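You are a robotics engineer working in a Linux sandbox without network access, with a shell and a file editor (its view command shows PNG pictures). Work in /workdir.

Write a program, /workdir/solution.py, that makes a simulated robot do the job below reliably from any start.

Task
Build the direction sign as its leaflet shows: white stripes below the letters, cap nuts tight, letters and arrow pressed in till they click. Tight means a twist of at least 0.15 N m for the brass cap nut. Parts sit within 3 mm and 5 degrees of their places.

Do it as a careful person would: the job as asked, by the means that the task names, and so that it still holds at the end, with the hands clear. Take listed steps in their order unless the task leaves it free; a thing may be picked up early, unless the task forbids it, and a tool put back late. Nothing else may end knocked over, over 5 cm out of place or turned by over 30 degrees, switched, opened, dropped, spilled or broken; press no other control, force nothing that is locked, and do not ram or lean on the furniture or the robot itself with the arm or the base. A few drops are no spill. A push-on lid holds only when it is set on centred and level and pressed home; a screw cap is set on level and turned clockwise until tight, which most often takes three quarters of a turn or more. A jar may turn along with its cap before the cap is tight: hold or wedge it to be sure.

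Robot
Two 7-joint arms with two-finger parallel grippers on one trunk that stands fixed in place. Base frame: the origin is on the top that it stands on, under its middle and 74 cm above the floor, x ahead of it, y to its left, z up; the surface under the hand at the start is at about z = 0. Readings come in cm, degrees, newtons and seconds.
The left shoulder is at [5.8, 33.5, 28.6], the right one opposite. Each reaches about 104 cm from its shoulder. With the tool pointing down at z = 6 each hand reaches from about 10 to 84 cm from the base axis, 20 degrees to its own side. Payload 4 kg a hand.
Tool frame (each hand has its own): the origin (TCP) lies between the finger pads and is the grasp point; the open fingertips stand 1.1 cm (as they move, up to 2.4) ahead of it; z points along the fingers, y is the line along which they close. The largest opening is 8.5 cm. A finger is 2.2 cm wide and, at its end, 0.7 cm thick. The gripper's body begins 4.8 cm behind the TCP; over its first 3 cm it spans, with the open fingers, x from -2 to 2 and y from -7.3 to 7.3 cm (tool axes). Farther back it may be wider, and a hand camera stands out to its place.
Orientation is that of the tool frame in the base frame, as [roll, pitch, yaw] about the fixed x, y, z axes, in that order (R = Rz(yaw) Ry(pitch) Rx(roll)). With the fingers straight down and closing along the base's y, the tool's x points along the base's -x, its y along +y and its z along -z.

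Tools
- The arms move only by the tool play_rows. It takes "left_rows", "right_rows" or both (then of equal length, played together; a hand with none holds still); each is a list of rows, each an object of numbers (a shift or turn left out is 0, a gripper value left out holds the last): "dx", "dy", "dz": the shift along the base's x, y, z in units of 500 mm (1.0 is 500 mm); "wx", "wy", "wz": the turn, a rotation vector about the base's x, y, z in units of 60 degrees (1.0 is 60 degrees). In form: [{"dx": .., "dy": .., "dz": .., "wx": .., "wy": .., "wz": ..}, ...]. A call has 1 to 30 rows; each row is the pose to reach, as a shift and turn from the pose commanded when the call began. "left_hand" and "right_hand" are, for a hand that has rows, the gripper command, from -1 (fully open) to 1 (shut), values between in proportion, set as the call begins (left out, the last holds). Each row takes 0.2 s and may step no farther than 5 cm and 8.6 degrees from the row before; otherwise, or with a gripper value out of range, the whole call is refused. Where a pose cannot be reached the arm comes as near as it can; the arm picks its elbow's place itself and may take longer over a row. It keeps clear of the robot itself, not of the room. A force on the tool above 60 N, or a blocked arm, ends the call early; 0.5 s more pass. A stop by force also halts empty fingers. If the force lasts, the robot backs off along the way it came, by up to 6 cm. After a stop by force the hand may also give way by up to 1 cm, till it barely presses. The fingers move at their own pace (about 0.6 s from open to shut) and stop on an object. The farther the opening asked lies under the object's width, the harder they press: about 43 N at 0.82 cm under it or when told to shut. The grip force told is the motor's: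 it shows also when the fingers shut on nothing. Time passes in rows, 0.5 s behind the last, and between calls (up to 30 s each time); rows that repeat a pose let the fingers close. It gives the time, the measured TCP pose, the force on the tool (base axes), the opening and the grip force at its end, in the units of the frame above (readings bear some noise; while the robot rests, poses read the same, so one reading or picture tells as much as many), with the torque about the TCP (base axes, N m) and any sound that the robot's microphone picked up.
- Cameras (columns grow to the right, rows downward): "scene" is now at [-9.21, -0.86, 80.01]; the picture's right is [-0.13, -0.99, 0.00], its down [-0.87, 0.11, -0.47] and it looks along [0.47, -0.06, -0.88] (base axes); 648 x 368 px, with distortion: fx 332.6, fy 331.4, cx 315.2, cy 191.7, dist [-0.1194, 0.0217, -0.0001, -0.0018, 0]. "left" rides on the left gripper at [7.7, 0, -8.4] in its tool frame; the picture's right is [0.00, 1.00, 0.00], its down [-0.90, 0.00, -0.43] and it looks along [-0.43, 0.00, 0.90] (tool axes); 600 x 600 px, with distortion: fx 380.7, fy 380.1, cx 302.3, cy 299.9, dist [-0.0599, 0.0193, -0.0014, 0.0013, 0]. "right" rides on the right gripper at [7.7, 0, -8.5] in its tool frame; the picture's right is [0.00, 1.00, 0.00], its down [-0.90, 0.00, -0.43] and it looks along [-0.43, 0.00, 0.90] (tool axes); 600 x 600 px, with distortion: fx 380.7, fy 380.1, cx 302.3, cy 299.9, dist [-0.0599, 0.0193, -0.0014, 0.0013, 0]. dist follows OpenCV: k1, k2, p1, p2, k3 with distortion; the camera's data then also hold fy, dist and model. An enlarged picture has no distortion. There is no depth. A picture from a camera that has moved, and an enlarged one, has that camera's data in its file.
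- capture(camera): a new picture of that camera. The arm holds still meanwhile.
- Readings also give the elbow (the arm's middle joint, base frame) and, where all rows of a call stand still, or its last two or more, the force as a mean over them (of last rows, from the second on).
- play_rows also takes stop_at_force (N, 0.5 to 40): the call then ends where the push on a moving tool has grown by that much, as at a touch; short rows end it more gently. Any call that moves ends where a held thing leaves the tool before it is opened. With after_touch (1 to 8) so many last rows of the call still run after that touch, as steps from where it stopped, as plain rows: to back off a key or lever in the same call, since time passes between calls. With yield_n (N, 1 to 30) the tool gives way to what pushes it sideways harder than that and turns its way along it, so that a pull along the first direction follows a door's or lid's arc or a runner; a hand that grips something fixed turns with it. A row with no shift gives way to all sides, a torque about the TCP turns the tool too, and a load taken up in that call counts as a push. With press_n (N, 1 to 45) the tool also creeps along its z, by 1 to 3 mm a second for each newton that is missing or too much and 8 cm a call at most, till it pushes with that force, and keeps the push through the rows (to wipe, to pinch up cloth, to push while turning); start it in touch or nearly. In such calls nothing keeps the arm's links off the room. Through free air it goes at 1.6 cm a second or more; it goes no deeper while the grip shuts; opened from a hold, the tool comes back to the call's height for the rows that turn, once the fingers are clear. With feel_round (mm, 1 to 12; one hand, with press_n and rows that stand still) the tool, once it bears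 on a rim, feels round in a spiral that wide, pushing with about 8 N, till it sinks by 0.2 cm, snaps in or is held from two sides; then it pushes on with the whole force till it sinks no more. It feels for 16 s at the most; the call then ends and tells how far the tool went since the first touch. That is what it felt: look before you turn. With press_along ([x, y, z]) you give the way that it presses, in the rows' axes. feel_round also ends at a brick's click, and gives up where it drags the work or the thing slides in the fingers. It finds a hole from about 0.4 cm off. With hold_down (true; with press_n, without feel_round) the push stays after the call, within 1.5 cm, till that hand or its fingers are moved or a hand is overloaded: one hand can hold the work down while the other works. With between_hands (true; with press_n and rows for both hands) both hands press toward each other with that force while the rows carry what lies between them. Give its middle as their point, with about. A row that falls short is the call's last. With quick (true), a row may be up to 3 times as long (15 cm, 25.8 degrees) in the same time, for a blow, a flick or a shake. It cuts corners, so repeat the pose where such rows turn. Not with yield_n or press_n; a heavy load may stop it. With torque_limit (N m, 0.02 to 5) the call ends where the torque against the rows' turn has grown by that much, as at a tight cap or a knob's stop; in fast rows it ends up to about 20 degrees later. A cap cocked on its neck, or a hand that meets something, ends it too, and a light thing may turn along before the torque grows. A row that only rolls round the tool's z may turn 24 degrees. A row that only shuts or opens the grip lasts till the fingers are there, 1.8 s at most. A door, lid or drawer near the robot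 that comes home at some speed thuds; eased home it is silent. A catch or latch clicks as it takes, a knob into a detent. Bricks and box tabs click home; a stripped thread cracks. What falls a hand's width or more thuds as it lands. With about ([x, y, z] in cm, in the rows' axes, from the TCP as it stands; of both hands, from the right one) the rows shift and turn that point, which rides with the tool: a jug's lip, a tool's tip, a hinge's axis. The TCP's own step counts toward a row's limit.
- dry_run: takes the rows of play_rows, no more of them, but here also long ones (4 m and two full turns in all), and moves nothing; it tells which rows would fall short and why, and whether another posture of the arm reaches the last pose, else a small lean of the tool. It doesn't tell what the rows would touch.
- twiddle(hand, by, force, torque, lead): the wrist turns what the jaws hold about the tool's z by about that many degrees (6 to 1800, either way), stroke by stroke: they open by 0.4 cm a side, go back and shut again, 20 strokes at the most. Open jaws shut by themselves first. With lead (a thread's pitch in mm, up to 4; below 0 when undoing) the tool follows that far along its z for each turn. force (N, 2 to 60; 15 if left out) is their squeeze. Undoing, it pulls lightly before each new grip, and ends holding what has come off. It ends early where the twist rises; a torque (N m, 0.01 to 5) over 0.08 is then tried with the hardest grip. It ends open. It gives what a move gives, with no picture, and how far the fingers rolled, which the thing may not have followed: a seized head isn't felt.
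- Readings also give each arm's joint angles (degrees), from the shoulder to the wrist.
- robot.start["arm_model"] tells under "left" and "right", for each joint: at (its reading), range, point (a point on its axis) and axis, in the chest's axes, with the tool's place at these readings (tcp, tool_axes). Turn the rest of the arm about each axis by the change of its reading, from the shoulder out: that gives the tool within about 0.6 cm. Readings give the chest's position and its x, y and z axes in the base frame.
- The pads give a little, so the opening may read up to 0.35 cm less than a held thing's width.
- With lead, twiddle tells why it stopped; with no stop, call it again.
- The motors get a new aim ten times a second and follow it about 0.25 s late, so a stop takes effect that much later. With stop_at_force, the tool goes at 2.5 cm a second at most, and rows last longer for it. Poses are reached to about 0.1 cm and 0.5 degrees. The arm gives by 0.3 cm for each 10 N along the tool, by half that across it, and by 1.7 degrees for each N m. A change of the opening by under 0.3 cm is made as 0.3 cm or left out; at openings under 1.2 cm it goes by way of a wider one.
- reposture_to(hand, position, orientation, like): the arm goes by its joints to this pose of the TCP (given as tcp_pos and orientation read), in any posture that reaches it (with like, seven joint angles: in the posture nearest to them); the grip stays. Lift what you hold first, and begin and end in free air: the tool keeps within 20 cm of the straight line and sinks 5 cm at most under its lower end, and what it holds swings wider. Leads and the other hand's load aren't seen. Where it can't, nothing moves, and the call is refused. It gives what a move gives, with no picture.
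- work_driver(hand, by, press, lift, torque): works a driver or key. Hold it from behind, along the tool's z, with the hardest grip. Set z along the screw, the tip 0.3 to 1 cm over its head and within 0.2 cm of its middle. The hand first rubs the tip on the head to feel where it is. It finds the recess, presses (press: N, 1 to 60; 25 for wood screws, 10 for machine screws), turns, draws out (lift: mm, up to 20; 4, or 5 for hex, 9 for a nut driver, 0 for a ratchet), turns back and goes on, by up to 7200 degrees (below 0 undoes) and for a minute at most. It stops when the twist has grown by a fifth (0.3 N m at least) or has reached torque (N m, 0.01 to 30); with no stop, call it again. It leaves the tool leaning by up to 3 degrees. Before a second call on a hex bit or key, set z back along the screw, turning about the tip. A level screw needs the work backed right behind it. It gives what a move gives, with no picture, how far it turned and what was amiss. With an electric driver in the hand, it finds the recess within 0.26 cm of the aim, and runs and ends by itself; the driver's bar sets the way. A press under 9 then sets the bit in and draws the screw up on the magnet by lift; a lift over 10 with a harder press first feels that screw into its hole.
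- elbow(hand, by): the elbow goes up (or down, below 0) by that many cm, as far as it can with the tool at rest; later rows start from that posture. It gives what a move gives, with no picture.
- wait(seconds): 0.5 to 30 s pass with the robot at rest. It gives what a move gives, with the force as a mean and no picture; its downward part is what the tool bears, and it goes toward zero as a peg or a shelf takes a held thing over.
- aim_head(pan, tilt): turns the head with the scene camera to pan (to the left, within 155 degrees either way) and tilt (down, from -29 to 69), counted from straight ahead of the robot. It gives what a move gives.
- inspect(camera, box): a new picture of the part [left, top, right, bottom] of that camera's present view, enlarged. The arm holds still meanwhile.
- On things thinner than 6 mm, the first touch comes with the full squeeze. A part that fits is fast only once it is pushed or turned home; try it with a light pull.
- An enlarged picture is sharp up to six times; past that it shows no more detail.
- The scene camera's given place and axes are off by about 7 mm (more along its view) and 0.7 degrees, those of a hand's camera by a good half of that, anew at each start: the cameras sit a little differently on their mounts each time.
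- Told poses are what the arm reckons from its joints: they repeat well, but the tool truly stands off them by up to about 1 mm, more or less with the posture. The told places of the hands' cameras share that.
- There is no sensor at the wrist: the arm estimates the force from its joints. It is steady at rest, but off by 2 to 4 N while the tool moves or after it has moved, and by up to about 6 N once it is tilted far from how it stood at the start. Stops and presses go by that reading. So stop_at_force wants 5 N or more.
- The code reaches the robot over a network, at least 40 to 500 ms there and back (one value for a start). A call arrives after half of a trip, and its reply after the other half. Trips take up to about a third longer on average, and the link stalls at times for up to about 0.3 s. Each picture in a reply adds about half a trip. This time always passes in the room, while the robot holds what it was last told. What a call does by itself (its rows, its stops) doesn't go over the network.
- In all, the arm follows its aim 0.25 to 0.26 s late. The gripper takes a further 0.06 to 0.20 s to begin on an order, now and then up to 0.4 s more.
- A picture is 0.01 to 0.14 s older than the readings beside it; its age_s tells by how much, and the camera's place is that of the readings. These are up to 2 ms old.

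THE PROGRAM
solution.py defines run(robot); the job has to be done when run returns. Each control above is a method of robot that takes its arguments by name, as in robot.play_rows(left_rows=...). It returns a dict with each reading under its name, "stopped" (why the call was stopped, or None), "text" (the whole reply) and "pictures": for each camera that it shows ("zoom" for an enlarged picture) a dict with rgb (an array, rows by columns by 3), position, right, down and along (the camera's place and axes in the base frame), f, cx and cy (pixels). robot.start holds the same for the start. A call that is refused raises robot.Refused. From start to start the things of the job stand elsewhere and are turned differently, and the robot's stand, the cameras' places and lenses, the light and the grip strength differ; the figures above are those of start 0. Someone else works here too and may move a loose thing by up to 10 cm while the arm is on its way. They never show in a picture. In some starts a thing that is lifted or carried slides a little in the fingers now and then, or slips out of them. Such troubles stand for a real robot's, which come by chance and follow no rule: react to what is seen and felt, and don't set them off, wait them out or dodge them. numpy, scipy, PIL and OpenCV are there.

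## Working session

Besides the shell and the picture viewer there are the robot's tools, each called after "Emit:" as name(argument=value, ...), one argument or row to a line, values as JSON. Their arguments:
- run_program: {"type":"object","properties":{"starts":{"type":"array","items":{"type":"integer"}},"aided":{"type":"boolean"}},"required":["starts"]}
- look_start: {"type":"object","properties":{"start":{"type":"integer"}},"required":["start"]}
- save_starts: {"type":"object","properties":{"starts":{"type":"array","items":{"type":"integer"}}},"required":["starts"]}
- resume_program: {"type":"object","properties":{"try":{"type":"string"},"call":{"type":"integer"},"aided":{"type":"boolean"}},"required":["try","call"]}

Start 0 reads:
clock: 0.0
left_tcp_pos: [48.89, 23.75, 23.72]
left_orientation: [-179.9, 0.0, -180.0]
left_force: [0.0, 0.0, 0.0]
left_ft_torque: [0.0, 0.0, 0.0]
left_gripper_width: 8.53
left_finger_force: 0.1
left_joint angles: [-16.9, 27.4, -43.2, 92.3, 19.8, 68.1, 149.5]
left_elbow: [23.99, 39.2, 66.08]
right_tcp_pos: [50.05, -21.3, 24.51]
right_orientation: [179.9, 0.0, 179.9]
right_force: [0.0, 0.0, 0.0]
right_ft_torque: [0.0, 0.0, 0.0]
right_gripper_width: 8.53
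right_finger_force: 0.1
right_joint angles: [-16.8, 31.6, -50.6, 87.9, 25.1, 72.4, 142.7]
right_elbow: [26.5, -40.01, 64.7]
chest position: [-0.01, -0.0, 28.58]
chest axes: [[1.0, -0.0002, 0.0], [0.0002, 1.0, 0.0], [0.0, 0.0, 1.0]]
head pan, tilt: [-7.3, 61.8]
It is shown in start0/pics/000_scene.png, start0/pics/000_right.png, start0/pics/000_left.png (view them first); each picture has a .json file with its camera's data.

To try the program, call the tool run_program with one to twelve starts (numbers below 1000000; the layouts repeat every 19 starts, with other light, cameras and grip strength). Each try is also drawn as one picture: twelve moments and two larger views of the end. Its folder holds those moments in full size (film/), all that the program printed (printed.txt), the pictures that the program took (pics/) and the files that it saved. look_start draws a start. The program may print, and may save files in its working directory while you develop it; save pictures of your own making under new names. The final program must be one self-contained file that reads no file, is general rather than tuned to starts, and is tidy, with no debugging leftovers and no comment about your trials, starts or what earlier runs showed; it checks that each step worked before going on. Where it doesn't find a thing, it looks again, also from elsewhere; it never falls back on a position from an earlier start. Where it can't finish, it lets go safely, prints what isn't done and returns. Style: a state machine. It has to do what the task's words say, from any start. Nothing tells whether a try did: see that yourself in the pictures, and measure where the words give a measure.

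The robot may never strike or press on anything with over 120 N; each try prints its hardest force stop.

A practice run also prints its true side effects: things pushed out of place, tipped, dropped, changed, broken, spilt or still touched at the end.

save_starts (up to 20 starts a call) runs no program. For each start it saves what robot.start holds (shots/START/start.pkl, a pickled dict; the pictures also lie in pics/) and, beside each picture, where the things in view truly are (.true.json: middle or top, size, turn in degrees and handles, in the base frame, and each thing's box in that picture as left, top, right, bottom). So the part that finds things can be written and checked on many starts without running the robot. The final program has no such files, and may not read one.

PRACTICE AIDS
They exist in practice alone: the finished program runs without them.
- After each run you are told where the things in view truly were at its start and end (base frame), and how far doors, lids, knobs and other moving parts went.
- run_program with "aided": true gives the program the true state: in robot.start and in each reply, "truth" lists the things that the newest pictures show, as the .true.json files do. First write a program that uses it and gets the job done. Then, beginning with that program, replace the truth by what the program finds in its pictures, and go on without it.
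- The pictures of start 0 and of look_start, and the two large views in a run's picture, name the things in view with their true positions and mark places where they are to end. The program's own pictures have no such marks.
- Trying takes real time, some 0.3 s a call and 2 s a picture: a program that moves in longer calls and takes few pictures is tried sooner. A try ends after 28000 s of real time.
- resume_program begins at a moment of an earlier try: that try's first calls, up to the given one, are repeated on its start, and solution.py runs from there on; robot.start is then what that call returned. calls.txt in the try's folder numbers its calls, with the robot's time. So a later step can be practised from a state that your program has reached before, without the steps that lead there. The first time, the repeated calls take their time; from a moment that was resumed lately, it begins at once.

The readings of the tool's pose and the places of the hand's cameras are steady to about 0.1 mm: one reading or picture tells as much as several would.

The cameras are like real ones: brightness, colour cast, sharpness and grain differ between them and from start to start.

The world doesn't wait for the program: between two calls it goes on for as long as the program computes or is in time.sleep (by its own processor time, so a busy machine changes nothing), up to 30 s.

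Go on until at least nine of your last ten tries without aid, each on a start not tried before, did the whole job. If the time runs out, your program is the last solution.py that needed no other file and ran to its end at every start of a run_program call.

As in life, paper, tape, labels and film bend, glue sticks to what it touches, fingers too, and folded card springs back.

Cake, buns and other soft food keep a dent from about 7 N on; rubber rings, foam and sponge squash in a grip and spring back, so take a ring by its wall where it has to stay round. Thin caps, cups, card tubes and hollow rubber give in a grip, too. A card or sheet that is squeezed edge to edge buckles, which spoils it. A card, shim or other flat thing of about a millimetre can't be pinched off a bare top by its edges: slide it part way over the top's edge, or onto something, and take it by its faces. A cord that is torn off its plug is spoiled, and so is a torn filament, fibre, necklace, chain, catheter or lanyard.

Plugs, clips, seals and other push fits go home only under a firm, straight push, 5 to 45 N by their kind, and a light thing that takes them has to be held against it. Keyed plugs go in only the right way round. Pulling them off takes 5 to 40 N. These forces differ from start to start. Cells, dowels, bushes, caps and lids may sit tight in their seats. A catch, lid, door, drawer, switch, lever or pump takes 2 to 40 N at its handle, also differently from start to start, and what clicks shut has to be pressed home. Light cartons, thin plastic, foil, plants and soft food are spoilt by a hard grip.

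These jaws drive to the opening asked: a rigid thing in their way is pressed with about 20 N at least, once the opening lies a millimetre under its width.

```bash
cd /workdir; ls -laR . | head -50; for f in start0/pics/*.json; do echo $f; cat $f; echo; done; nproc; free -g; python3 -V; pip list 2>/dev/null
```

```text
.:
total 16
drwxr-xr-x  4 agent agent 4096 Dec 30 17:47 .
drwxr-xr-x 22 root  root  4096 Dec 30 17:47 ..
drwxr-xr-x  2 agent agent 4096 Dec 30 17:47 pics
drwxr-xr-x  3 agent agent 4096 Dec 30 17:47 start0

./pics:
total 8
drwxr-xr-x 2 agent agent 4096 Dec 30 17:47 .
drwxr-xr-x 4 agent agent 4096 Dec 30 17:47 ..

./start0:
total 12
drwxr-xr-x 3 agent agent 4096 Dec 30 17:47 .
drwxr-xr-x 4 agent agent 4096 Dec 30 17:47 ..
drwxr-xr-x 2 agent agent 4096 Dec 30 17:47 pics

./start0/pics:
total 1228
drwxr-xr-x 2 agent agent   4096 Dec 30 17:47 .
drwxr-xr-x 3 agent agent   4096 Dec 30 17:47 ..
-rw-r--r-- 1 agent agent    272 Jan  1  1970 000_left.json
-rw-r--r-- 1 agent agent 420050 Jan  1  1970 000_left.png
-rw-r--r-- 1 agent agent    272 Jan  1  1970 000_right.json
-rw-r--r-- 1 agent agent 464914 Jan  1  1970 000_right.png
-rw-r--r-- 1 agent agent    275 Jan  1  1970 000_scene.json
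-rw-r--r-- 1 agent agent 347767 Jan  1  1970 000_scene.png
start0/pics/000_left.json
{"position": [41.26, 23.78, 32.16], "right": [0.0001, 1.0, -0.0012], "down": [0.9022, 0.0004, 0.4313], "along": [0.4313, -0.0012, -0.9022], "f": 380.7, "cx": 302.3, "cy": 299.9, "fy": 380.1, "dist": [-0.0599, 0.0193, -0.0014, 0.0013, 0], "model": "radial", "age_s": 0.031}
start0/pics/000_right.json
{"position": [42.32, -21.22, 32.94], "right": [0.0026, 1.0, 0.001], "down": [0.9022, -0.0029, 0.4313], "along": [0.4313, -0.0001, -0.9022], "f": 380.7, "cx": 302.3, "cy": 299.9, "fy": 380.1, "dist": [-0.0599, 0.0193, -0.0014, 0.0013, 0], "model": "radial", "age_s": 0.039}
start0/pics/000_scene.json
{"position": [-9.21, -0.86, 80.01], "right": [-0.1266, -0.992, 0.0], "down": [-0.8742, 0.1115, -0.4725], "along": [0.4687, -0.0598, -0.8813], "f": 332.6, "cx": 315.2, "cy": 191.7, "fy": 331.4, "dist": [-0.1194, 0.0217, -0.0001, -0.0018, 0], "model": "radial", "age_s": 0.047}
2
               total        used        free      shared  buff/cache   available
Mem:               3           0           3           0           0           3
Swap:              0           0           0
Python 3.13.15
```

View /workdir/start0/pics/000_scene.png

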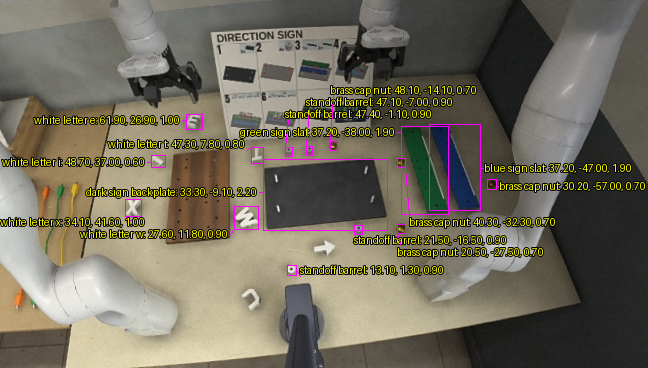

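View /workdir/start0/pics/000_right.png

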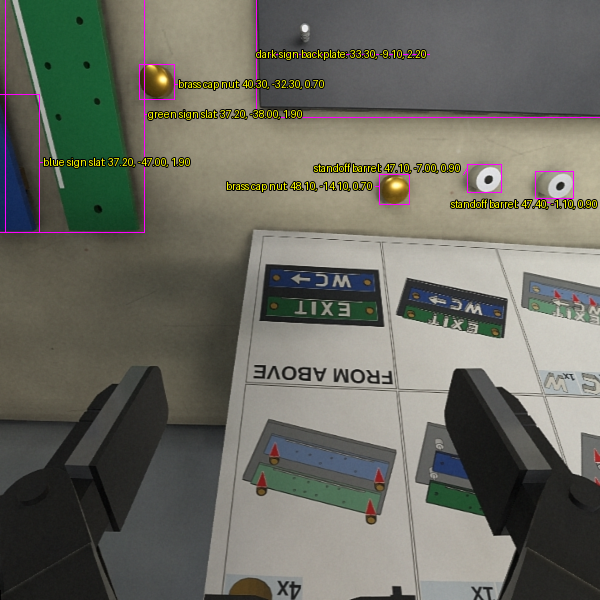

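View /workdir/start0/pics/000_left.png

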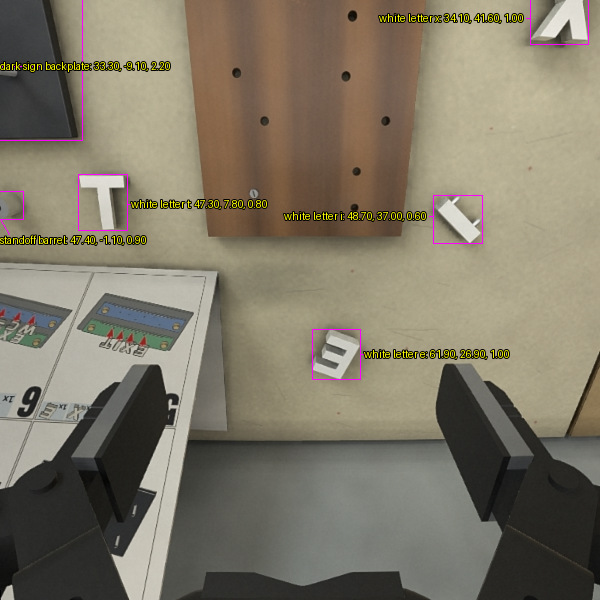

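Emit:
save_starts(
  starts=[0,1,2,3,4,5,6,7,8,9,10,11,12,13,14,15,16,17,18],
)

```text
shots/0: start.pkl, pics/000_scene.true.json, pics/000_right.true.json, pics/000_left.true.json
shots/1: start.pkl, pics/000_scene.true.json, pics/000_right.true.json, pics/000_left.true.json
shots/2: start.pkl, pics/000_scene.true.json, pics/000_right.true.json, pics/000_left.true.json
shots/3: start.pkl, pics/000_scene.true.json, pics/000_right.true.json, pics/000_left.true.json
shots/4: start.pkl, pics/000_scene.true.json, pics/000_right.true.json, pics/000_left.true.json
shots/5: start.pkl, pics/000_scene.true.json, pics/000_right.true.json, pics/000_left.true.json
shots/6: start.pkl, pics/000_scene.true.json, pics/000_right.true.json, pics/000_left.true.json
shots/7: start.pkl, pics/000_scene.true.json, pics/000_right.true.json, pics/000_left.true.json
shots/8: start.pkl, pics/000_scene.true.json, pics/000_right.true.json, pics/000_left.true.json
shots/9: start.pkl, pics/000_scene.true.json, pics/000_right.true.json, pics/000_left.true.json
shots/10: start.pkl, pics/000_scene.true.json, pics/000_right.true.json, pics/000_left.true.json
shots/11: start.pkl, pics/000_scene.true.json, pics/000_right.true.json, pics/000_left.true.json
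shots/12: start.pkl, pics/000_scene.true.json, pics/000_right.true.json, pics/000_left.true.json
shots/13: start.pkl, pics/000_scene.true.json, pics/000_right.true.json, pics/000_left.true.json
shots/14: start.pkl, pics/000_scene.true.json, pics/000_right.true.json, pics/000_left.true.json
shots/15: start.pkl, pics/000_scene.true.json, pics/000_right.true.json, pics/000_left.true.json
shots/16: start.pkl, pics/000_scene.true.json, pics/000_right.true.json, pics/000_left.true.json
shots/17: start.pkl, pics/000_scene.true.json, pics/000_right.true.json, pics/000_left.true.json
shots/18: start.pkl, pics/000_scene.true.json, pics/000_right.true.json, pics/000_left.true.json
```

Emit:
look_start(
  start=1,
)

```text
clock: 0.0
left_tcp_pos: [54.18, -4.3, 31.53]
left_orientation: [180.0, 0.0, 179.9]
left_force: [0.0, 0.0, 0.0]
left_ft_torque: [0.0, 0.0, 0.0]
left_gripper_width: 8.51
left_finger_force: 0.0
left_joint angles: [33.0, 45.9, -15.1, 36.9, 10.9, 98.0, 137.9]
left_elbow: [31.59, 17.1, 57.99]
right_tcp_pos: [49.62, -56.55, 24.04]
right_orientation: [180.0, 0.0, 180.0]
right_force: [0.0, 0.0, 0.0]
right_ft_torque: [0.0, 0.0, 0.0]
right_gripper_width: 8.51
right_finger_force: 0.2
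right_joint angles: [-9.4, 30.1, 31.0, 82.2, -15.7, 72.1, -138.1]
right_elbow: [27.0, -37.09, 64.8]
chest position: [-0.0, 0.01, 28.57]
chest axes: [[1.0, -0.0002, 0.0], [0.0002, 1.0, 0.0], [0.0, 0.0, 1.0]]
head pan, tilt: [-20.7, 64.3]
pictures: runs/002_start1/pics/000_scene.png, runs/002_start1/pics/000_right.png, runs/002_start1/pics/000_left.png
```

```bash
cd /workdir; ls -R shots/0 runs; cat shots/0/pics/000_scene.true.json; echo; cat shots/0/pics/000_left.true.json; python3 -c "
import pickle
d=pickle.load(open('shots/0/start.pkl','rb'))
for k,v in d.items():
    if k=='pictures':
        for c,p in v.items(): print(c,{a:(b if a!='rgb' else b.shape) for a,b in p.items()})
    else: print(k,':',v)
import cv2,scipy,numpy,PIL
print(cv2.__version__,scipy.__version__,numpy.__version__,PIL.__version__)
"; which gcc g++ cc; python3 -c "import matplotlib"; python3 -c "import numba"; python3 -c "import mujoco"
```

```text
runs:
002_start1

runs/002_start1:
pics

runs/002_start1/pics:
000_left.json
000_left.png
000_right.json
000_right.png
000_scene.json
000_scene.png

shots/0:
pics
start.pkl

shots/0/pics:
000_left.json
000_left.png
000_left.true.json
000_right.json
000_right.png
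000_right.true.json
000_scene.json
000_scene.png
000_scene.true.json
{"time_s": 0.0, "things": [{"name": "dark sign backplate", "centre": [33.3, -9.1, 2.2], "size": [31.0, 18.0, 4.3], "yaw": -91.0, "tilt": 0, "foot_top_z": [0.0, 4.3], "box": [263, 159, 387, 230]}, {"name": "green sign slat", "centre": [37.2, -38.0, 1.9], "size": [28.0, 5.8, 0.6], "yaw": 0.0, "tilt": 0, "foot_top_z": [1.6, 2.2], "box": [401, 126, 448, 214]}, {"name": "blue sign slat", "centre": [37.2, -47.0, 1.9], "size": [28.0, 5.8, 0.6], "yaw": 0.0, "tilt": 0, "foot_top_z": [1.6, 2.2], "box": [429, 124, 480, 210]}, {"name": "standoff barrel", "centre": [21.5, -16.5, 0.9], "size": [1.9, 1.8, 1.8], "yaw": -173.0, "tilt": 0, "foot_top_z": [0.0, 1.8], "box": [354, 225, 362, 234]}, {"name": "standoff barrel", "centre": [13.1, 1.3, 0.9], "size": [1.9, 1.8, 1.8], "yaw": -54.0, "tilt": 0, "foot_top_z": [0.0, 1.8], "box": [287, 265, 296, 275]}, {"name": "standoff barrel", "centre": [47.4, -1.1, 0.9], "size": [1.9, 1.8, 1.8], "yaw": 20.0, "tilt": 0, "foot_top_z": [0.0, 1.8], "box": [285, 147, 292, 156]}, {"name": "standoff barrel", "centre": [47.1, -7.0, 0.9], "size": [1.9, 1.8, 1.8], "yaw": 109.0, "tilt": 0, "foot_top_z": [0.0, 1.8], "box": [306, 146, 312, 155]}, {"name": "brass cap nut", "centre": [48.1, -14.1, 0.7], "size": [2.2, 2.2, 1.4], "yaw": -158.0, "tilt": 0, "foot_top_z": [0.0, 1.4], "box": [330, 141, 337, 150]}, {"name": "brass cap nut", "centre": [40.3, -32.3, 0.7], "size": [2.2, 2.2, 1.4], "yaw": 98.0, "tilt": 0, "foot_top_z": [0.0, 1.4], "box": [397, 158, 405, 167]}, {"name": "brass cap nut", "centre": [30.2, -57.0, 0.7], "size": [2.2, 2.2, 1.4], "yaw": -40.0, "tilt": 0, "foot_top_z": [0.0, 1.4], "box": [487, 179, 496, 189]}, {"name": "brass cap nut", "centre": [20.5, -27.5, 0.7], "size": [2.2, 2.2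, 1.4], "yaw": -156.0, "tilt": 0, "foot_top_z": [0.0, 1.4], "box": [397, 224, 405, 233]}, {"name": "white letter e", "centre": [61.9, 26.9, 1.0], "size": [3.0, 4.2, 2.0], "yaw": -113.0, "tilt": 0, "foot_top_z": [0.0, 2.0], "box": [186, 114, 202, 129]}, {"name": "white letter x", "centre": [34.1, 41.6, 1.0], "size": [3.4, 4.2, 2.0], "yaw": -93.0, "tilt": 0, "foot_top_z": [0.0, 2.0], "box": [125, 199, 141, 216]}, {"name": "white letter i", "centre": [48.7, 37.0, 0.6], "size": [1.2, 4.2, 2.0], "yaw": 139.0, "tilt": 90, "foot_top_z": [0.0, 1.2], "box": [151, 155, 165, 167]}, {"name": "white letter t", "centre": [47.3, 7.8, 0.8], "size": [3.2, 4.2, 2.0], "yaw": 86.0, "tilt": 18, "foot_top_z": [-0.8, 2.5], "box": [251, 147, 263, 163]}, {"name": "white letter w", "centre": [27.6, 11.8, 0.9], "size": [5.2, 4.2, 2.0], "yaw": -150.0, "tilt": 13, "foot_top_z": [-0.8, 2.7], "box": [234, 206, 258, 229]}]}
{"time_s": 0.0, "things": [{"name": "dark sign backplate", "centre": [33.3, -9.1, 2.2], "size": [31.0, 18.0, 4.3], "yaw": -91.0, "tilt": 0, "foot_top_z": [0.0, 4.3], "box": [-4, -6, 82, 140]}, {"name": "green sign slat", "centre": [37.2, -38.0, 1.9], "size": [28.0, 5.8, 0.6], "yaw": 0.0, "tilt": 0, "foot_top_z": [1.6, 2.2]}, {"name": "blue sign slat", "centre": [37.2, -47.0, 1.9], "size": [28.0, 5.8, 0.6], "yaw": 0.0, "tilt": 0, "foot_top_z": [1.6, 2.2]}, {"name": "standoff barrel", "centre": [21.5, -16.5, 0.9], "size": [1.9, 1.8, 1.8], "yaw": -173.0, "tilt": 0, "foot_top_z": [0.0, 1.8]}, {"name": "standoff barrel", "centre": [13.1, 1.3, 0.9], "size": [1.9, 1.8, 1.8], "yaw": -54.0, "tilt": 0, "foot_top_z": [0.0, 1.8]}, {"name": "standoff barrel", "centre": [47.4, -1.1, 0.9], "size": [1.9, 1.8, 1.8], "yaw": 20.0, "tilt": 0, "foot_top_z": [0.0, 1.8], "box": [-5, 191, 23, 219]}, {"name":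 "standoff barrel", "centre": [47.1, -7.0, 0.9], "size": [1.9, 1.8, 1.8], "yaw": 109.0, "tilt": 0, "foot_top_z": [0.0, 1.8]}, {"name": "brass cap nut", "centre": [48.1, -14.1, 0.7], "size": [2.2, 2.2, 1.4], "yaw": -158.0, "tilt": 0, "foot_top_z": [0.0, 1.4]}, {"name": "brass cap nut", "centre": [40.3, -32.3, 0.7], "size": [2.2, 2.2, 1.4], "yaw": 98.0, "tilt": 0, "foot_top_z": [0.0, 1.4]}, {"name": "brass cap nut", "centre": [30.2, -57.0, 0.7], "size": [2.2, 2.2, 1.4], "yaw": -40.0, "tilt": 0, "foot_top_z": [0.0, 1.4]}, {"name": "brass cap nut", "centre": [20.5, -27.5, 0.7], "size": [2.2, 2.2, 1.4], "yaw": -156.0, "tilt": 0, "foot_top_z": [0.0, 1.4]}, {"name": "white letter e", "centre": [61.9, 26.9, 1.0], "size": [3.0, 4.2, 2.0], "yaw": -113.0, "tilt": 0, "foot_top_z": [0.0, 2.0], "box": [312, 329, 360, 379]}, {"name": "white letter x", "centre": [34.1, 41.6, 1.0], "size": [3.4, 4.2, 2.0], "yaw": -93.0, "tilt": 0, "foot_top_z": [0.0, 2.0], "box": [530, -7, 588, 44]}, {"name": "white letter i", "centre": [48.7, 37.0, 0.6], "size": [1.2, 4.2, 2.0], "yaw": 139.0, "tilt": 90, "foot_top_z": [0.0, 1.2], "box": [433, 195, 482, 243]}, {"name": "white letter t", "centre": [47.3, 7.8, 0.8], "size": [3.2, 4.2, 2.0], "yaw": 86.0, "tilt": 18, "foot_top_z": [-0.8, 2.5], "box": [78, 174, 127, 230]}, {"name": "white letter w", "centre": [27.6, 11.8, 0.9], "size": [5.2, 4.2, 2.0], "yaw": -150.0, "tilt": 13, "foot_top_z": [-0.8, 2.7]}]}stopped : None
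text : clock: 0.0
left_tcp_pos: [48.89, 23.75, 23.72]
left_orientation: [-179.9, 0.0, -180.0]
left_force: [0.0, 0.0, 0.0]
left_ft_torque: [0.0, 0.0, 0.0]
left_gripper_width: 8.53
left_finger_force: 0.1
left_joint angles: [-16.9, 27.4, -43.2, 92.3, 19.8, 68.1, 149.5]
left_elbow: [23.99, 39.2, 66.08]
right_tcp_pos: [50.05, -21.3, 24.51]
right_orientation: [179.9, 0.0, 179.9]
right_force: [0.0, 0.0, 0.0]
right_ft_torque: [0.0, 0.0, 0.0]
right_gripper_width: 8.53
right_finger_force: 0.1
right_joint angles: [-16.8, 31.6, -50.6, 87.9, 25.1, 72.4, 142.7]
right_elbow: [26.5, -40.01, 64.7]
chest position: [-0.01, -0.0, 28.58]
chest axes: [[1.0, -0.0002, 0.0], [0.0002, 1.0, 0.0], [0.0, 0.0, 1.0]]
head pan, tilt: [-7.3, 61.8]
clock : 0.0
left_tcp_pos : [48.89, 23.75, 23.72]
left_orientation : [-179.9, 0.0, -180.0]
left_force : [0.0, 0.0, 0.0]
left_ft_torque : [0.0, 0.0, 0.0]
left_gripper_width : 8.53
left_finger_force : 0.1
left_joint angles : [-16.9, 27.4, -43.2, 92.3, 19.8, 68.1, 149.5]
left_elbow : [23.99, 39.2, 66.08]
right_tcp_pos : [50.05, -21.3, 24.51]
right_orientation : [179.9, 0.0, 179.9]
right_force : [0.0, 0.0, 0.0]
right_ft_torque : [0.0, 0.0, 0.0]
right_gripper_width : 8.53
right_finger_force : 0.1
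right_joint angles : [-16.8, 31.6, -50.6, 87.9, 25.1, 72.4, 142.7]
right_elbow : [26.5, -40.01, 64.7]
chest position : [-0.01, -0.0, 28.58]
chest axes : [[1.0, -0.0002, 0.0], [0.0002, 1.0, 0.0], [0.0, 0.0, 1.0]]
head pan, tilt : [-7.3, 61.8]
scene {'position': array([-9.21, -0.86, 80.01]), 'right': array([-0.1266, -0.992 ,  0.    ]), 'down': array([-0.8742,  0.1115, -0.4725]), 'along': array([ 0.4687, -0.0598, -0.8813]), 'f': 332.6, 'cx': 315.2, 'cy': 191.7, 'fy': 331.4, 'dist': array([-1.194e-01,  2.170e-02, -1.000e-04, -1.800e-03,  0.000e+00]), 'model': 'radial', 'age_s': 0.047, 'rgb': (368, 648, 3)}
right {'position': array([ 42.32, -21.22,  32.94]), 'right': array([0.0026, 1.    , 0.001 ]), 'down': array([ 0.9022, -0.0029,  0.4313]), 'along': array([ 4.313e-01, -1.000e-04, -9.022e-01]), 'f': 380.7, 'cx': 302.3, 'cy': 299.9, 'fy': 380.1, 'dist': array([-0.0599,  0.0193, -0.0014,  0.0013,  0.    ]), 'model': 'radial', 'age_s': 0.039, 'rgb': (600, 600, 3)}
left {'position': array([41.26, 23.78, 32.16]), 'right': array([ 1.0e-04,  1.0e+00, -1.2e-03]), 'down': array([9.022e-01, 4.000e-04, 4.313e-01]), 'along': array([ 0.4313, -0.0012, -0.9022]), 'f': 380.7, 'cx': 302.3, 'cy': 299.9, 'fy': 380.1, 'dist': array([-0.0599,  0.0193, -0.0014,  0.0013,  0.    ]), 'model': 'radial', 'age_s': 0.031, 'rgb': (600, 600, 3)}
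arm_model : {'left': {'at': [-16.94, 27.42, -43.2, 92.31, 19.81, 68.13, 149.47], 'range': [[-175.0, 175.0], [-126.0, 126.0], [-175.0, 175.0], [2.0, 145.0], [-175.0, 175.0], [-117.0, 117.0], [-175.0, 175.0]], 'point': [[6.0, 33.0, -12.83], [5.84, 33.51, 0.0], [14.93, 36.95, 18.68], [23.96, 39.21, 37.55], [40.4, 28.83, 30.02], [48.86, 23.82, 26.09], [48.87, 23.78, 9.34]], 'axis': [[0.0, 0.0, -1.0], [-0.2913, 0.9566, 0.0], [0.4405, 0.1341, 0.8877], [0.369, 0.8743, -0.3152], [0.8, -0.4714, -0.3712], [0.5075, 0.8617, -0.0006], [0.0008, -0.0012, -1.0]], 'slides': [False, False, False, False, False, False, False], 'tcp': [48.88, 23.77, -4.86], 'tool_axes': [[-1.0, -0.0005, -0.0008], [-0.0005, 1.0, -0.0012], [0.0008, -0.0012, -1.0]]}, 'right': {'at': [-16.8, 31.57, -50.55, 87.92, 25.06, 72.4, 142.67], 'range': [[-175.0, 175.0], [-126.0, 126.0], [-175.0, 175.0], [2.0, 145.0], [-175.0, 175.0], [-117.0, 117.0], [-175.0, 175.0]], 'point': [[6.0, -33.0, -12.83], [5.84, -33.51, 0.0], [16.2, -37.31, 17.93], [26.46, -39.98, 36.11], [42.0, -27.45, 30.09], [50.03, -21.32, 26.89], [50.03, -21.29, 10.15]], 'axis': [[0.0, 0.0, 1.0], [0.289, 0.9573, 0.0], [-0.5011, 0.1513, -0.852], [-0.4463, 0.7984, 0.4042], [-0.7592, -0.5769, 0.3014], [-0.6049, 0.7963, 0.0005], [-0.0006, -0.001, 1.0]], 'slides': [False, False, False, False, False, False, False], 'tcp': [50.04, -21.28, -4.06], 'tool_axes': [[-1.0, 0.0018, -0.0006], [0.0018, 1.0, 0.001], [0.0006, 0.001, -1.0]]}}
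4.12.0 1.16.1 2.3.5 12.3.0which: no gcc in (/usr/local/sbin:/usr/local/bin:/usr/sbin:/usr/bin:/sbin:/bin)
which: no g++ in (/usr/local/sbin:/usr/local/bin:/usr/sbin:/usr/bin:/sbin:/bin)
which: no cc in (/usr/local/sbin:/usr/local/bin:/usr/sbin:/usr/bin:/sbin:/bin)
Traceback (most recent call last):
  File "<string>", line 1, in <module>
    import matplotlib
ModuleNotFoundError: No module named 'matplotlib'
Traceback (most recent call last):
  File "<string>", line 1, in <module>
    import numba
ModuleNotFoundError: No module named 'numba'
```

View /workdir/runs/002_start1/pics/000_scene.png

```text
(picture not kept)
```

```bash
cd /workdir; mkdir -p dev view; python3 -c "
import cv2,numpy as np,pickle,json
for g in range(4):
    ims=[]
    for s in range(g*6,min(19,g*6+6)):
        d=pickle.load(open(f'shots/{s}/start.pkl','rb'))
        im=d['pictures']['scene']['rgb'][:,:,::-1].copy()
        im=cv2.resize(im,(972,552),interpolation=cv2.INTER_CUBIC)
        cv2.putText(im,str(s),(5,25),0,1,(0,255,255),2)
        ims.append(im)
    while len(ims)<6: ims.append(np.zeros_like(ims[0]))
    cv2.imwrite(f'view/m{g}.png',np.vstack([np.hstack(ims[i:i+2]) for i in (0,2,4)]))
for s in range(19):
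    th={}
    for c in ('scene','left','right'):
        for t in json.load(open(f'shots/{s}/pics/000_{c}.true.json'))['things']:
            th[(t['name'],tuple(t['centre']))]=t
    print('---',s)
    print('; '.join(f\"{t['name'].replace('white letter ','').replace('standoff ','').replace('brass cap ','').replace(' sign','')} {t['centre']} y{t['yaw']:.0f} t{t['tilt']}\" for t in th.values()))
"
```

```text
--- 0
dark backplate [33.3, -9.1, 2.2] y-91 t0; green slat [37.2, -38.0, 1.9] y0 t0; blue slat [37.2, -47.0, 1.9] y0 t0; barrel [21.5, -16.5, 0.9] y-173 t0; barrel [13.1, 1.3, 0.9] y-54 t0; barrel [47.4, -1.1, 0.9] y20 t0; barrel [47.1, -7.0, 0.9] y109 t0; nut [48.1, -14.1, 0.7] y-158 t0; nut [40.3, -32.3, 0.7] y98 t0; nut [30.2, -57.0, 0.7] y-40 t0; nut [20.5, -27.5, 0.7] y-156 t0; e [61.9, 26.9, 1.0] y-113 t0; x [34.1, 41.6, 1.0] y-93 t0; i [48.7, 37.0, 0.6] y139 t90; t [47.3, 7.8, 0.8] y86 t18; w [27.6, 11.8, 0.9] y-150 t13
--- 1
dark backplate [29.8, -27.8, 2.2] y-17 t0; green slat [37.2, -53.0, 1.9] y0 t0; blue slat [37.2, -62.0, 1.9] y0 t0; barrel [38.3, -8.3, 0.9] y6 t0; barrel [44.2, -7.9, 0.9] y16 t0; barrel [50.5, 20.6, 0.9] y153 t0; barrel [40.3, -12.2, 0.9] y-9 t0; nut [36.7, -45.6, 0.7] y-33 t0; nut [26.9, -74.3, 0.7] y83 t0; nut [38.2, -69.2, 0.7] y-158 t0; e [9.6, -7.3, 1.0] y0 t0; x [12.0, 17.7, 1.0] y-84 t0; i [15.8, 1.6, 0.6] y35 t90; t [27.5, 20.8, 0.8] y39 t18; w [38.5, 24.7, 0.9] y91 t13; c [26.5, -6.9, 0.9] y-132 t15
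--- 2
dark backplate [31.7, -8.5, 2.2] y-89 t0; green slat [37.2, -38.0, 1.9] y0 t0; blue slat [37.2, -47.0, 1.9] y0 t0; barrel [44.9, 11.0, 0.9] y56 t0; barrel [11.6, 3.8, 0.9] y-41 t0; barrel [17.9, 2.4, 0.9] y74 t0; barrel [11.0, 8.9, 0.9] y-98 t0; nut [10.2, -11.1, 0.7] y-139 t0; nut [16.5, -11.6, 0.7] y106 t0; nut [28.0, -56.3, 0.7] y41 t0; nut [43.4, -29.9, 0.7] y165 t0; e [46.3, 1.1, 1.0] y-7 t0; x [34.6, 41.1, 1.0] y-86 t0; i [49.0, 40.4, 0.6] y52 t90; t [20.3, 21.3, 0.8] y-57 t18; w [59.7, 23.8, 0.9] y61 t13
--- 3
dark backplate [33.2, -2.5, 2.2] y-90 t0; green slat [37.2, -33.0, 1.9] y0 t0; blue slat [37.2, -42.0, 1.9] y0 t0; barrel [16.0, 11.2, 0.9] y-31 t0; barrel [21.1, 12.7, 0.9] y-75 t0; barrel [40.7, 46.9, 0.9] y48 t0; barrel [32.1, 42.8, 0.9] y73 t0; nut [15.7, -4.1, 0.7] y8 t0; nut [30.0, -23.3, 0.7] y134 t0; nut [28.1, -48.9, 0.7] y58 t0; nut [45.4, -14.1, 0.7] y6 t0; e [9.1, 17.0, 1.0] y20 t0; x [15.8, 16.0, 1.0] y-99 t0; i [47.4, 8.5, 0.6] y158 t90; t [21.0, 23.1, 0.8] y-179 t18; w [22.7, 41.8, 0.9] y0 t13
--- 4
dark backplate [32.1, -7.0, 2.2] y-91 t0; green slat [27.2, -38.0, 1.9] y0 t0; blue slat [27.2, -47.0, 1.9] y0 t0; barrel [13.1, -17.8, 0.9] y-14 t0; barrel [14.2, 33.7, 0.9] y76 t0; barrel [6.4, 7.6, 0.9] y89 t0; barrel [43.9, 23.0, 0.9] y-134 t0; nut [14.6, -27.3, 0.7] y118 t0; nut [24.6, -32.8, 0.7] y9 t0; nut [35.8, -30.4, 0.7] y-57 t0; e [17.9, -2.0, 1.0] y-82 t0; x [1.8, 13.5, 1.0] y-86 t0; i [46.5, 28.0, 0.6] y-111 t90; t [12.4, 4.0, 0.8] y-86 t18; w [16.1, 12.9, 1.2] y-49 t18; c [9.4, -10.5, 0.9] y25 t15
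--- 5
dark backplate [34.9, -18.4, 2.2] y93 t0; green slat [37.2, -43.0, 1.9] y0 t0; blue slat [37.2, -52.0, 1.9] y0 t0; barrel [19.2, -17.1, 0.9] y-96 t0; barrel [17.0, 4.4, 0.9] y144 t0; barrel [61.2, 20.1, 0.9] y-177 t0; barrel [48.8, -11.3, 0.9] y179 t0; nut [19.6, -27.9, 0.7] y96 t0; nut [48.8, 0.6, 0.7] y-136 t0; nut [14.0, -12.7, 0.7] y-163 t0; nut [30.4, -59.6, 0.7] y-107 t0; e [15.9, 11.6, 1.0] y4 t0; x [9.4, 15.4, 1.0] y110 t0; i [7.9, 9.2, 0.6] y15 t90; t [39.6, 2.7, 0.8] y-81 t18; w [53.9, 26.2, 0.9] y-51 t13
--- 6
dark backplate [21.8, -14.0, 2.2] y96 t0; green slat [37.2, -43.0, 1.9] y0 t0; blue slat [37.2, -52.0, 1.9] y0 t0; barrel [34.9, 5.8, 0.9] y-40 t0; barrel [44.4, -7.4, 0.9] y165 t0; barrel [53.8, 20.3, 0.9] y45 t0; barrel [39.8, 8.0, 0.9] y2 t0; nut [37.6, -17.0, 0.7] y6 t0; nut [35.8, -4.1, 0.7] y4 t0; nut [5.0, -21.9, 0.7] y-145 t0; nut [44.7, -21.4, 0.7] y-179 t0; e [18.2, 20.3, 1.0] y160 t0; x [15.9, 6.6, 1.0] y-21 t0; i [43.9, 31.4, 0.6] y-86 t90; t [9.2, 20.0, 0.8] y174 t18; w [32.2, 33.3, 0.9] y-118 t13
--- 7
dark backplate [33.2, -12.5, 2.2] y-90 t0; green slat [37.2, -43.0, 1.9] y0 t0; blue slat [37.2, -52.0, 1.9] y0 t0; barrel [49.3, -9.3, 0.9] y56 t0; barrel [47.2, -5.4, 0.9] y82 t0; barrel [20.2, -9.8, 0.9] y-58 t0; barrel [14.0, 22.5, 0.9] y155 t0; nut [29.0, -31.7, 0.7] y-155 t0; nut [38.5, -65.1, 0.7] y166 t0; nut [46.7, -15.4, 0.7] y51 t0; nut [35.9, -35.0, 0.7] y-156 t0; e [57.8, 12.9, 1.0] y-145 t0; x [38.6, 32.1, 1.0] y-125 t0; i [48.8, 6.7, 0.6] y-173 t90; t [12.8, -10.0, 0.8] y-14 t18; w [15.1, 14.6, 0.9] y-11 t13
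--- 8
dark backplate [32.9, -13.5, 2.2] y-92 t0; green slat [37.2, -43.0, 1.9] y0 t0; blue slat [37.2, -52.0, 1.9] y0 t0; barrel [19.1, 18.2, 0.9] y171 t0; barrel [50.2, -6.1, 0.9] y2 t0; barrel [48.3, 33.1, 0.9] y80 t0; barrel [31.6, 34.5, 0.9] y157 t0; nut [22.3, -33.1, 0.7] y-52 t0; nut [46.3, -10.1, 0.7] y-127 t0; nut [36.8, -37.8, 0.7] y45 t0; nut [16.4, -22.2, 0.7] y2 t0; e [22.0, 35.3, 1.0] y-147 t0; x [47.7, -0.1, 1.0] y5 t0; i [42.4, 6.6, 0.6] y-147 t90; t [18.7, 3.4, 0.8] y-54 t18; w [39.7, 29.2, 1.3] y167 t8
--- 9
dark backplate [34.2, -13.6, 2.2] y-92 t0; green slat [37.2, -43.0, 1.9] y0 t0; blue slat [37.2, -52.0, 1.9] y0 t0; barrel [47.9, -9.1, 0.9] y-25 t0; barrel [6.0, 14.5, 0.9] y-158 t0; barrel [36.5, 32.1, 0.9] y18 t0; barrel [20.2, 18.9, 0.9] y29 t0; nut [25.3, -32.2, 0.7] y14 t0; nut [12.0, -20.8, 0.7] y144 t0; nut [43.4, -57.1, 0.7] y176 t0; nut [12.9, -9.2, 0.7] y135 t0; e [24.7, 29.8, 0.9] y65 t18; x [20.6, 7.7, 1.0] y-64 t0; i [56.1, 30.1, 0.6] y82 t90; t [19.9, -3.7, 0.8] y140 t18; w [13.0, 3.6, 0.9] y83 t13
--- 10
dark backplate [32.8, -19.4, 2.2] y-93 t0; green slat [37.2, -48.0, 1.9] y0 t0; blue slat [37.2, -57.0, 1.9] y0 t0; barrel [56.9, 5.8, 0.9] y177 t0; barrel [39.9, 2.6, 0.9] y121 t0; barrel [17.6, 17.3, 0.9] y1 t0; barrel [11.8, 3.8, 0.9] y-136 t0; nut [19.1, -21.9, 0.7] y-166 t0; nut [14.7, -17.0, 0.7] y155 t0; nut [50.0, -12.6, 0.7] y40 t0; nut [47.0, -21.9, 0.7] y-75 t0; e [50.7, 9.1, 1.4] y146 t30; x [14.4, 27.3, 1.0] y79 t0; i [49.0, 1.2, 0.6] y-109 t90; t [22.7, 5.1, 0.8] y96 t18; w [35.5, 28.5, 0.9] y35 t13
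--- 11
dark backplate [27.3, 4.1, 2.2] y-63 t0; green slat [37.2, -23.0, 1.9] y0 t0; blue slat [37.2, -32.0, 1.9] y0 t0; barrel [14.5, 27.4, 0.9] y47 t0; barrel [14.5, 31.3, 0.9] y-174 t0; barrel [57.5, 31.7, 0.9] y-109 t0; nut [20.7, -20.1, 0.7] y109 t0; nut [20.0, -30.5, 0.7] y119 t0; nut [33.2, -42.3, 0.7] y-54 t0; nut [12.5, -21.6, 0.7] y13 t0; e [38.5, 29.0, 1.3] y-56 t10; x [54.3, 40.3, 1.0] y-17 t0; i [33.4, 55.9, 0.6] y84 t90; t [16.4, 35.7, 0.8] y-72 t18; w [34.4, 50.4, 0.9] y19 t13; c [27.0, 35.0, 1.6] y-90 t0
--- 12
dark backplate [22.4, -0.3, 2.2] y-3 t0; green slat [32.2, -33.0, 1.9] y0 t0; blue slat [32.2, -42.0, 1.9] y0 t0; barrel [56.7, 20.9, 0.9] y137 t0; barrel [21.1, 42.7, 0.9] y-38 t0; barrel [32.6, -15.4, 0.9] y81 t0; barrel [49.0, 23.4, 0.9] y63 t0; nut [27.5, -25.5, 0.7] y28 t0; nut [36.5, -26.3, 0.7] y-102 t0; nut [37.2, -15.3, 0.7] y153 t0; nut [22.9, -19.8, 0.7] y164 t0; e [34.1, 46.1, 1.0] y16 t0; x [35.8, 38.8, 1.0] y96 t18; i [50.8, 29.7, 0.6] y38 t90; t [17.1, 35.8, 0.8] y12 t18; w [45.3, 40.0, 0.9] y-159 t13
--- 13
dark backplate [31.2, -2.2, 2.2] y-84 t0; green slat [37.2, -33.0, 1.9] y0 t0; blue slat [37.2, -42.0, 1.9] y0 t0; barrel [44.6, 14.6, 0.9] y1 t0; barrel [46.8, 10.5, 0.9] y-135 t0; barrel [53.3, 42.0, 0.9] y150 t0; barrel [5.9, 20.5, 0.9] y11 t0; nut [9.6, -22.5, 0.7] y140 t0; nut [46.3, -4.5, 0.7] y42 t0; nut [11.7, -13.4, 0.7] y25 t0; nut [38.0, -24.2, 0.7] y-98 t0; e [41.7, 19.1, 1.0] y98 t0; x [21.1, 37.2, 1.0] y130 t18; i [40.1, 43.6, 0.6] y-170 t90; t [16.7, 23.4, 0.8] y84 t18; w [24.1, 45.0, 0.9] y133 t13
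--- 14
dark backplate [34.3, -2.9, 2.2] y-93 t0; green slat [37.2, -33.0, 1.9] y0 t0; blue slat [37.2, -42.0, 1.9] y0 t0; barrel [10.3, -1.1, 0.9] y4 t0; barrel [16.7, 1.3, 0.9] y112 t0; barrel [8.3, 19.3, 0.9] y70 t0; barrel [14.9, 19.3, 0.9] y-28 t0; nut [46.9, -23.9, 0.7] y124 t0; nut [56.1, -33.7, 0.7] y-86 t0; nut [16.0, -26.8, 0.7] y-102 t0; nut [30.1, -52.6, 0.7] y-105 t0; e [46.9, 39.9, 1.0] y136 t0; x [51.3, 33.7, 1.1] y16 t24; i [62.6, 34.3, 0.6] y22 t90; t [32.1, 41.1, 0.8] y-46 t18; w [47.6, 18.1, 0.9] y119 t13
--- 15
dark backplate [34.9, -26.5, 2.2] y-98 t0; green slat [37.2, -53.0, 1.9] y0 t0; blue slat [37.2, -62.0, 1.9] y0 t0; barrel [20.5, -32.4, 0.9] y-112 t0; barrel [16.0, -29.9, 0.9] y59 t0; barrel [33.1, 22.0, 0.9] y15 t0; barrel [15.1, -24.7, 0.9] y89 t0; nut [45.9, -71.2, 0.7] y-121 t0; nut [19.7, -15.6, 0.7] y-154 t0; e [26.3, 25.3, 1.0] y-83 t0; x [52.0, 16.5, 1.1] y173 t27; i [20.2, 9.4, 0.6] y-47 t90; t [50.4, 4.0, 1.6] y151 t0; w [10.9, -2.5, 0.9] y67 t13; c [46.2, 23.7, 0.9] y118 t15; white pinned arrow [19.2, -8.9, 1.0] y67 t0
--- 16
dark backplate [34.0, -10.3, 2.2] y-92 t0; green slat [37.2, -43.0, 1.9] y0 t0; blue slat [37.2, -52.0, 1.9] y0 t0; barrel [21.2, -17.6, 0.9] y38 t0; barrel [17.5, 3.5, 0.9] y-119 t0; barrel [49.9, 1.5, 0.9] y-149 t0; barrel [17.9, -11.3, 0.9] y72 t0; nut [38.9, -31.5, 0.7] y-16 t0; nut [43.0, -38.2, 0.7] y-22 t0; nut [8.0, -25.4, 0.7] y-52 t0; nut [48.2, -22.2, 0.7] y-119 t0; e [18.0, 10.5, 1.0] y-108 t0; x [35.8, 29.1, 1.1] y-108 t27; i [62.2, 16.0, 0.6] y-173 t90; t [18.1, -5.5, 0.8] y-161 t18; w [46.9, 30.2, 0.9] y146 t13
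--- 17
dark backplate [33.2, -2.5, 2.2] y-90 t0; green slat [37.2, -33.0, 1.9] y0 t0; blue slat [37.2, -42.0, 1.9] y0 t0; barrel [47.6, 17.8, 0.9] y11 t0; barrel [47.6, -6.4, 0.9] y51 t0; barrel [19.4, 14.8, 0.9] y-42 t0; barrel [18.6, 20.1, 0.9] y-126 t0; nut [20.6, -1.6, 0.7] y-93 t0; nut [16.6, -29.1, 0.7] y69 t0; nut [22.1, -27.8, 0.7] y-99 t0; nut [46.3, -17.3, 0.7] y-108 t0; e [39.6, 18.3, 1.0] y179 t0; x [12.4, 3.3, 1.0] y-140 t0; i [47.9, 40.8, 0.6] y-6 t90; t [33.7, 43.9, 0.8] y97 t18; w [48.6, 2.5, 0.9] y83 t13
--- 18
dark backplate [28.2, -8.0, 2.2] y-89 t0; green slat [32.2, -38.0, 1.9] y0 t0; blue slat [32.2, -47.0, 1.9] y0 t0; barrel [12.9, 17.2, 0.9] y107 t0; barrel [20.4, 33.2, 0.9] y175 t0; barrel [35.3, 12.0, 0.9] y40 t0; barrel [6.1, 9.9, 0.9] y-136 t0; nut [7.8, -14.1, 0.7] y83 t0; nut [45.5, -52.7, 0.7] y-13 t0; nut [11.3, -8.4, 0.7] y12 t0; nut [14.3, -16.9, 0.7] y41 t0; e [41.0, -10.2, 1.0] y-1 t0; x [16.8, 24.3, 1.0] y15 t21; i [50.0, 29.0, 0.6] y-73 t90; t [47.5, 21.0, 1.1] y138 t16; w [37.9, 41.1, 0.9] y4 t13
```

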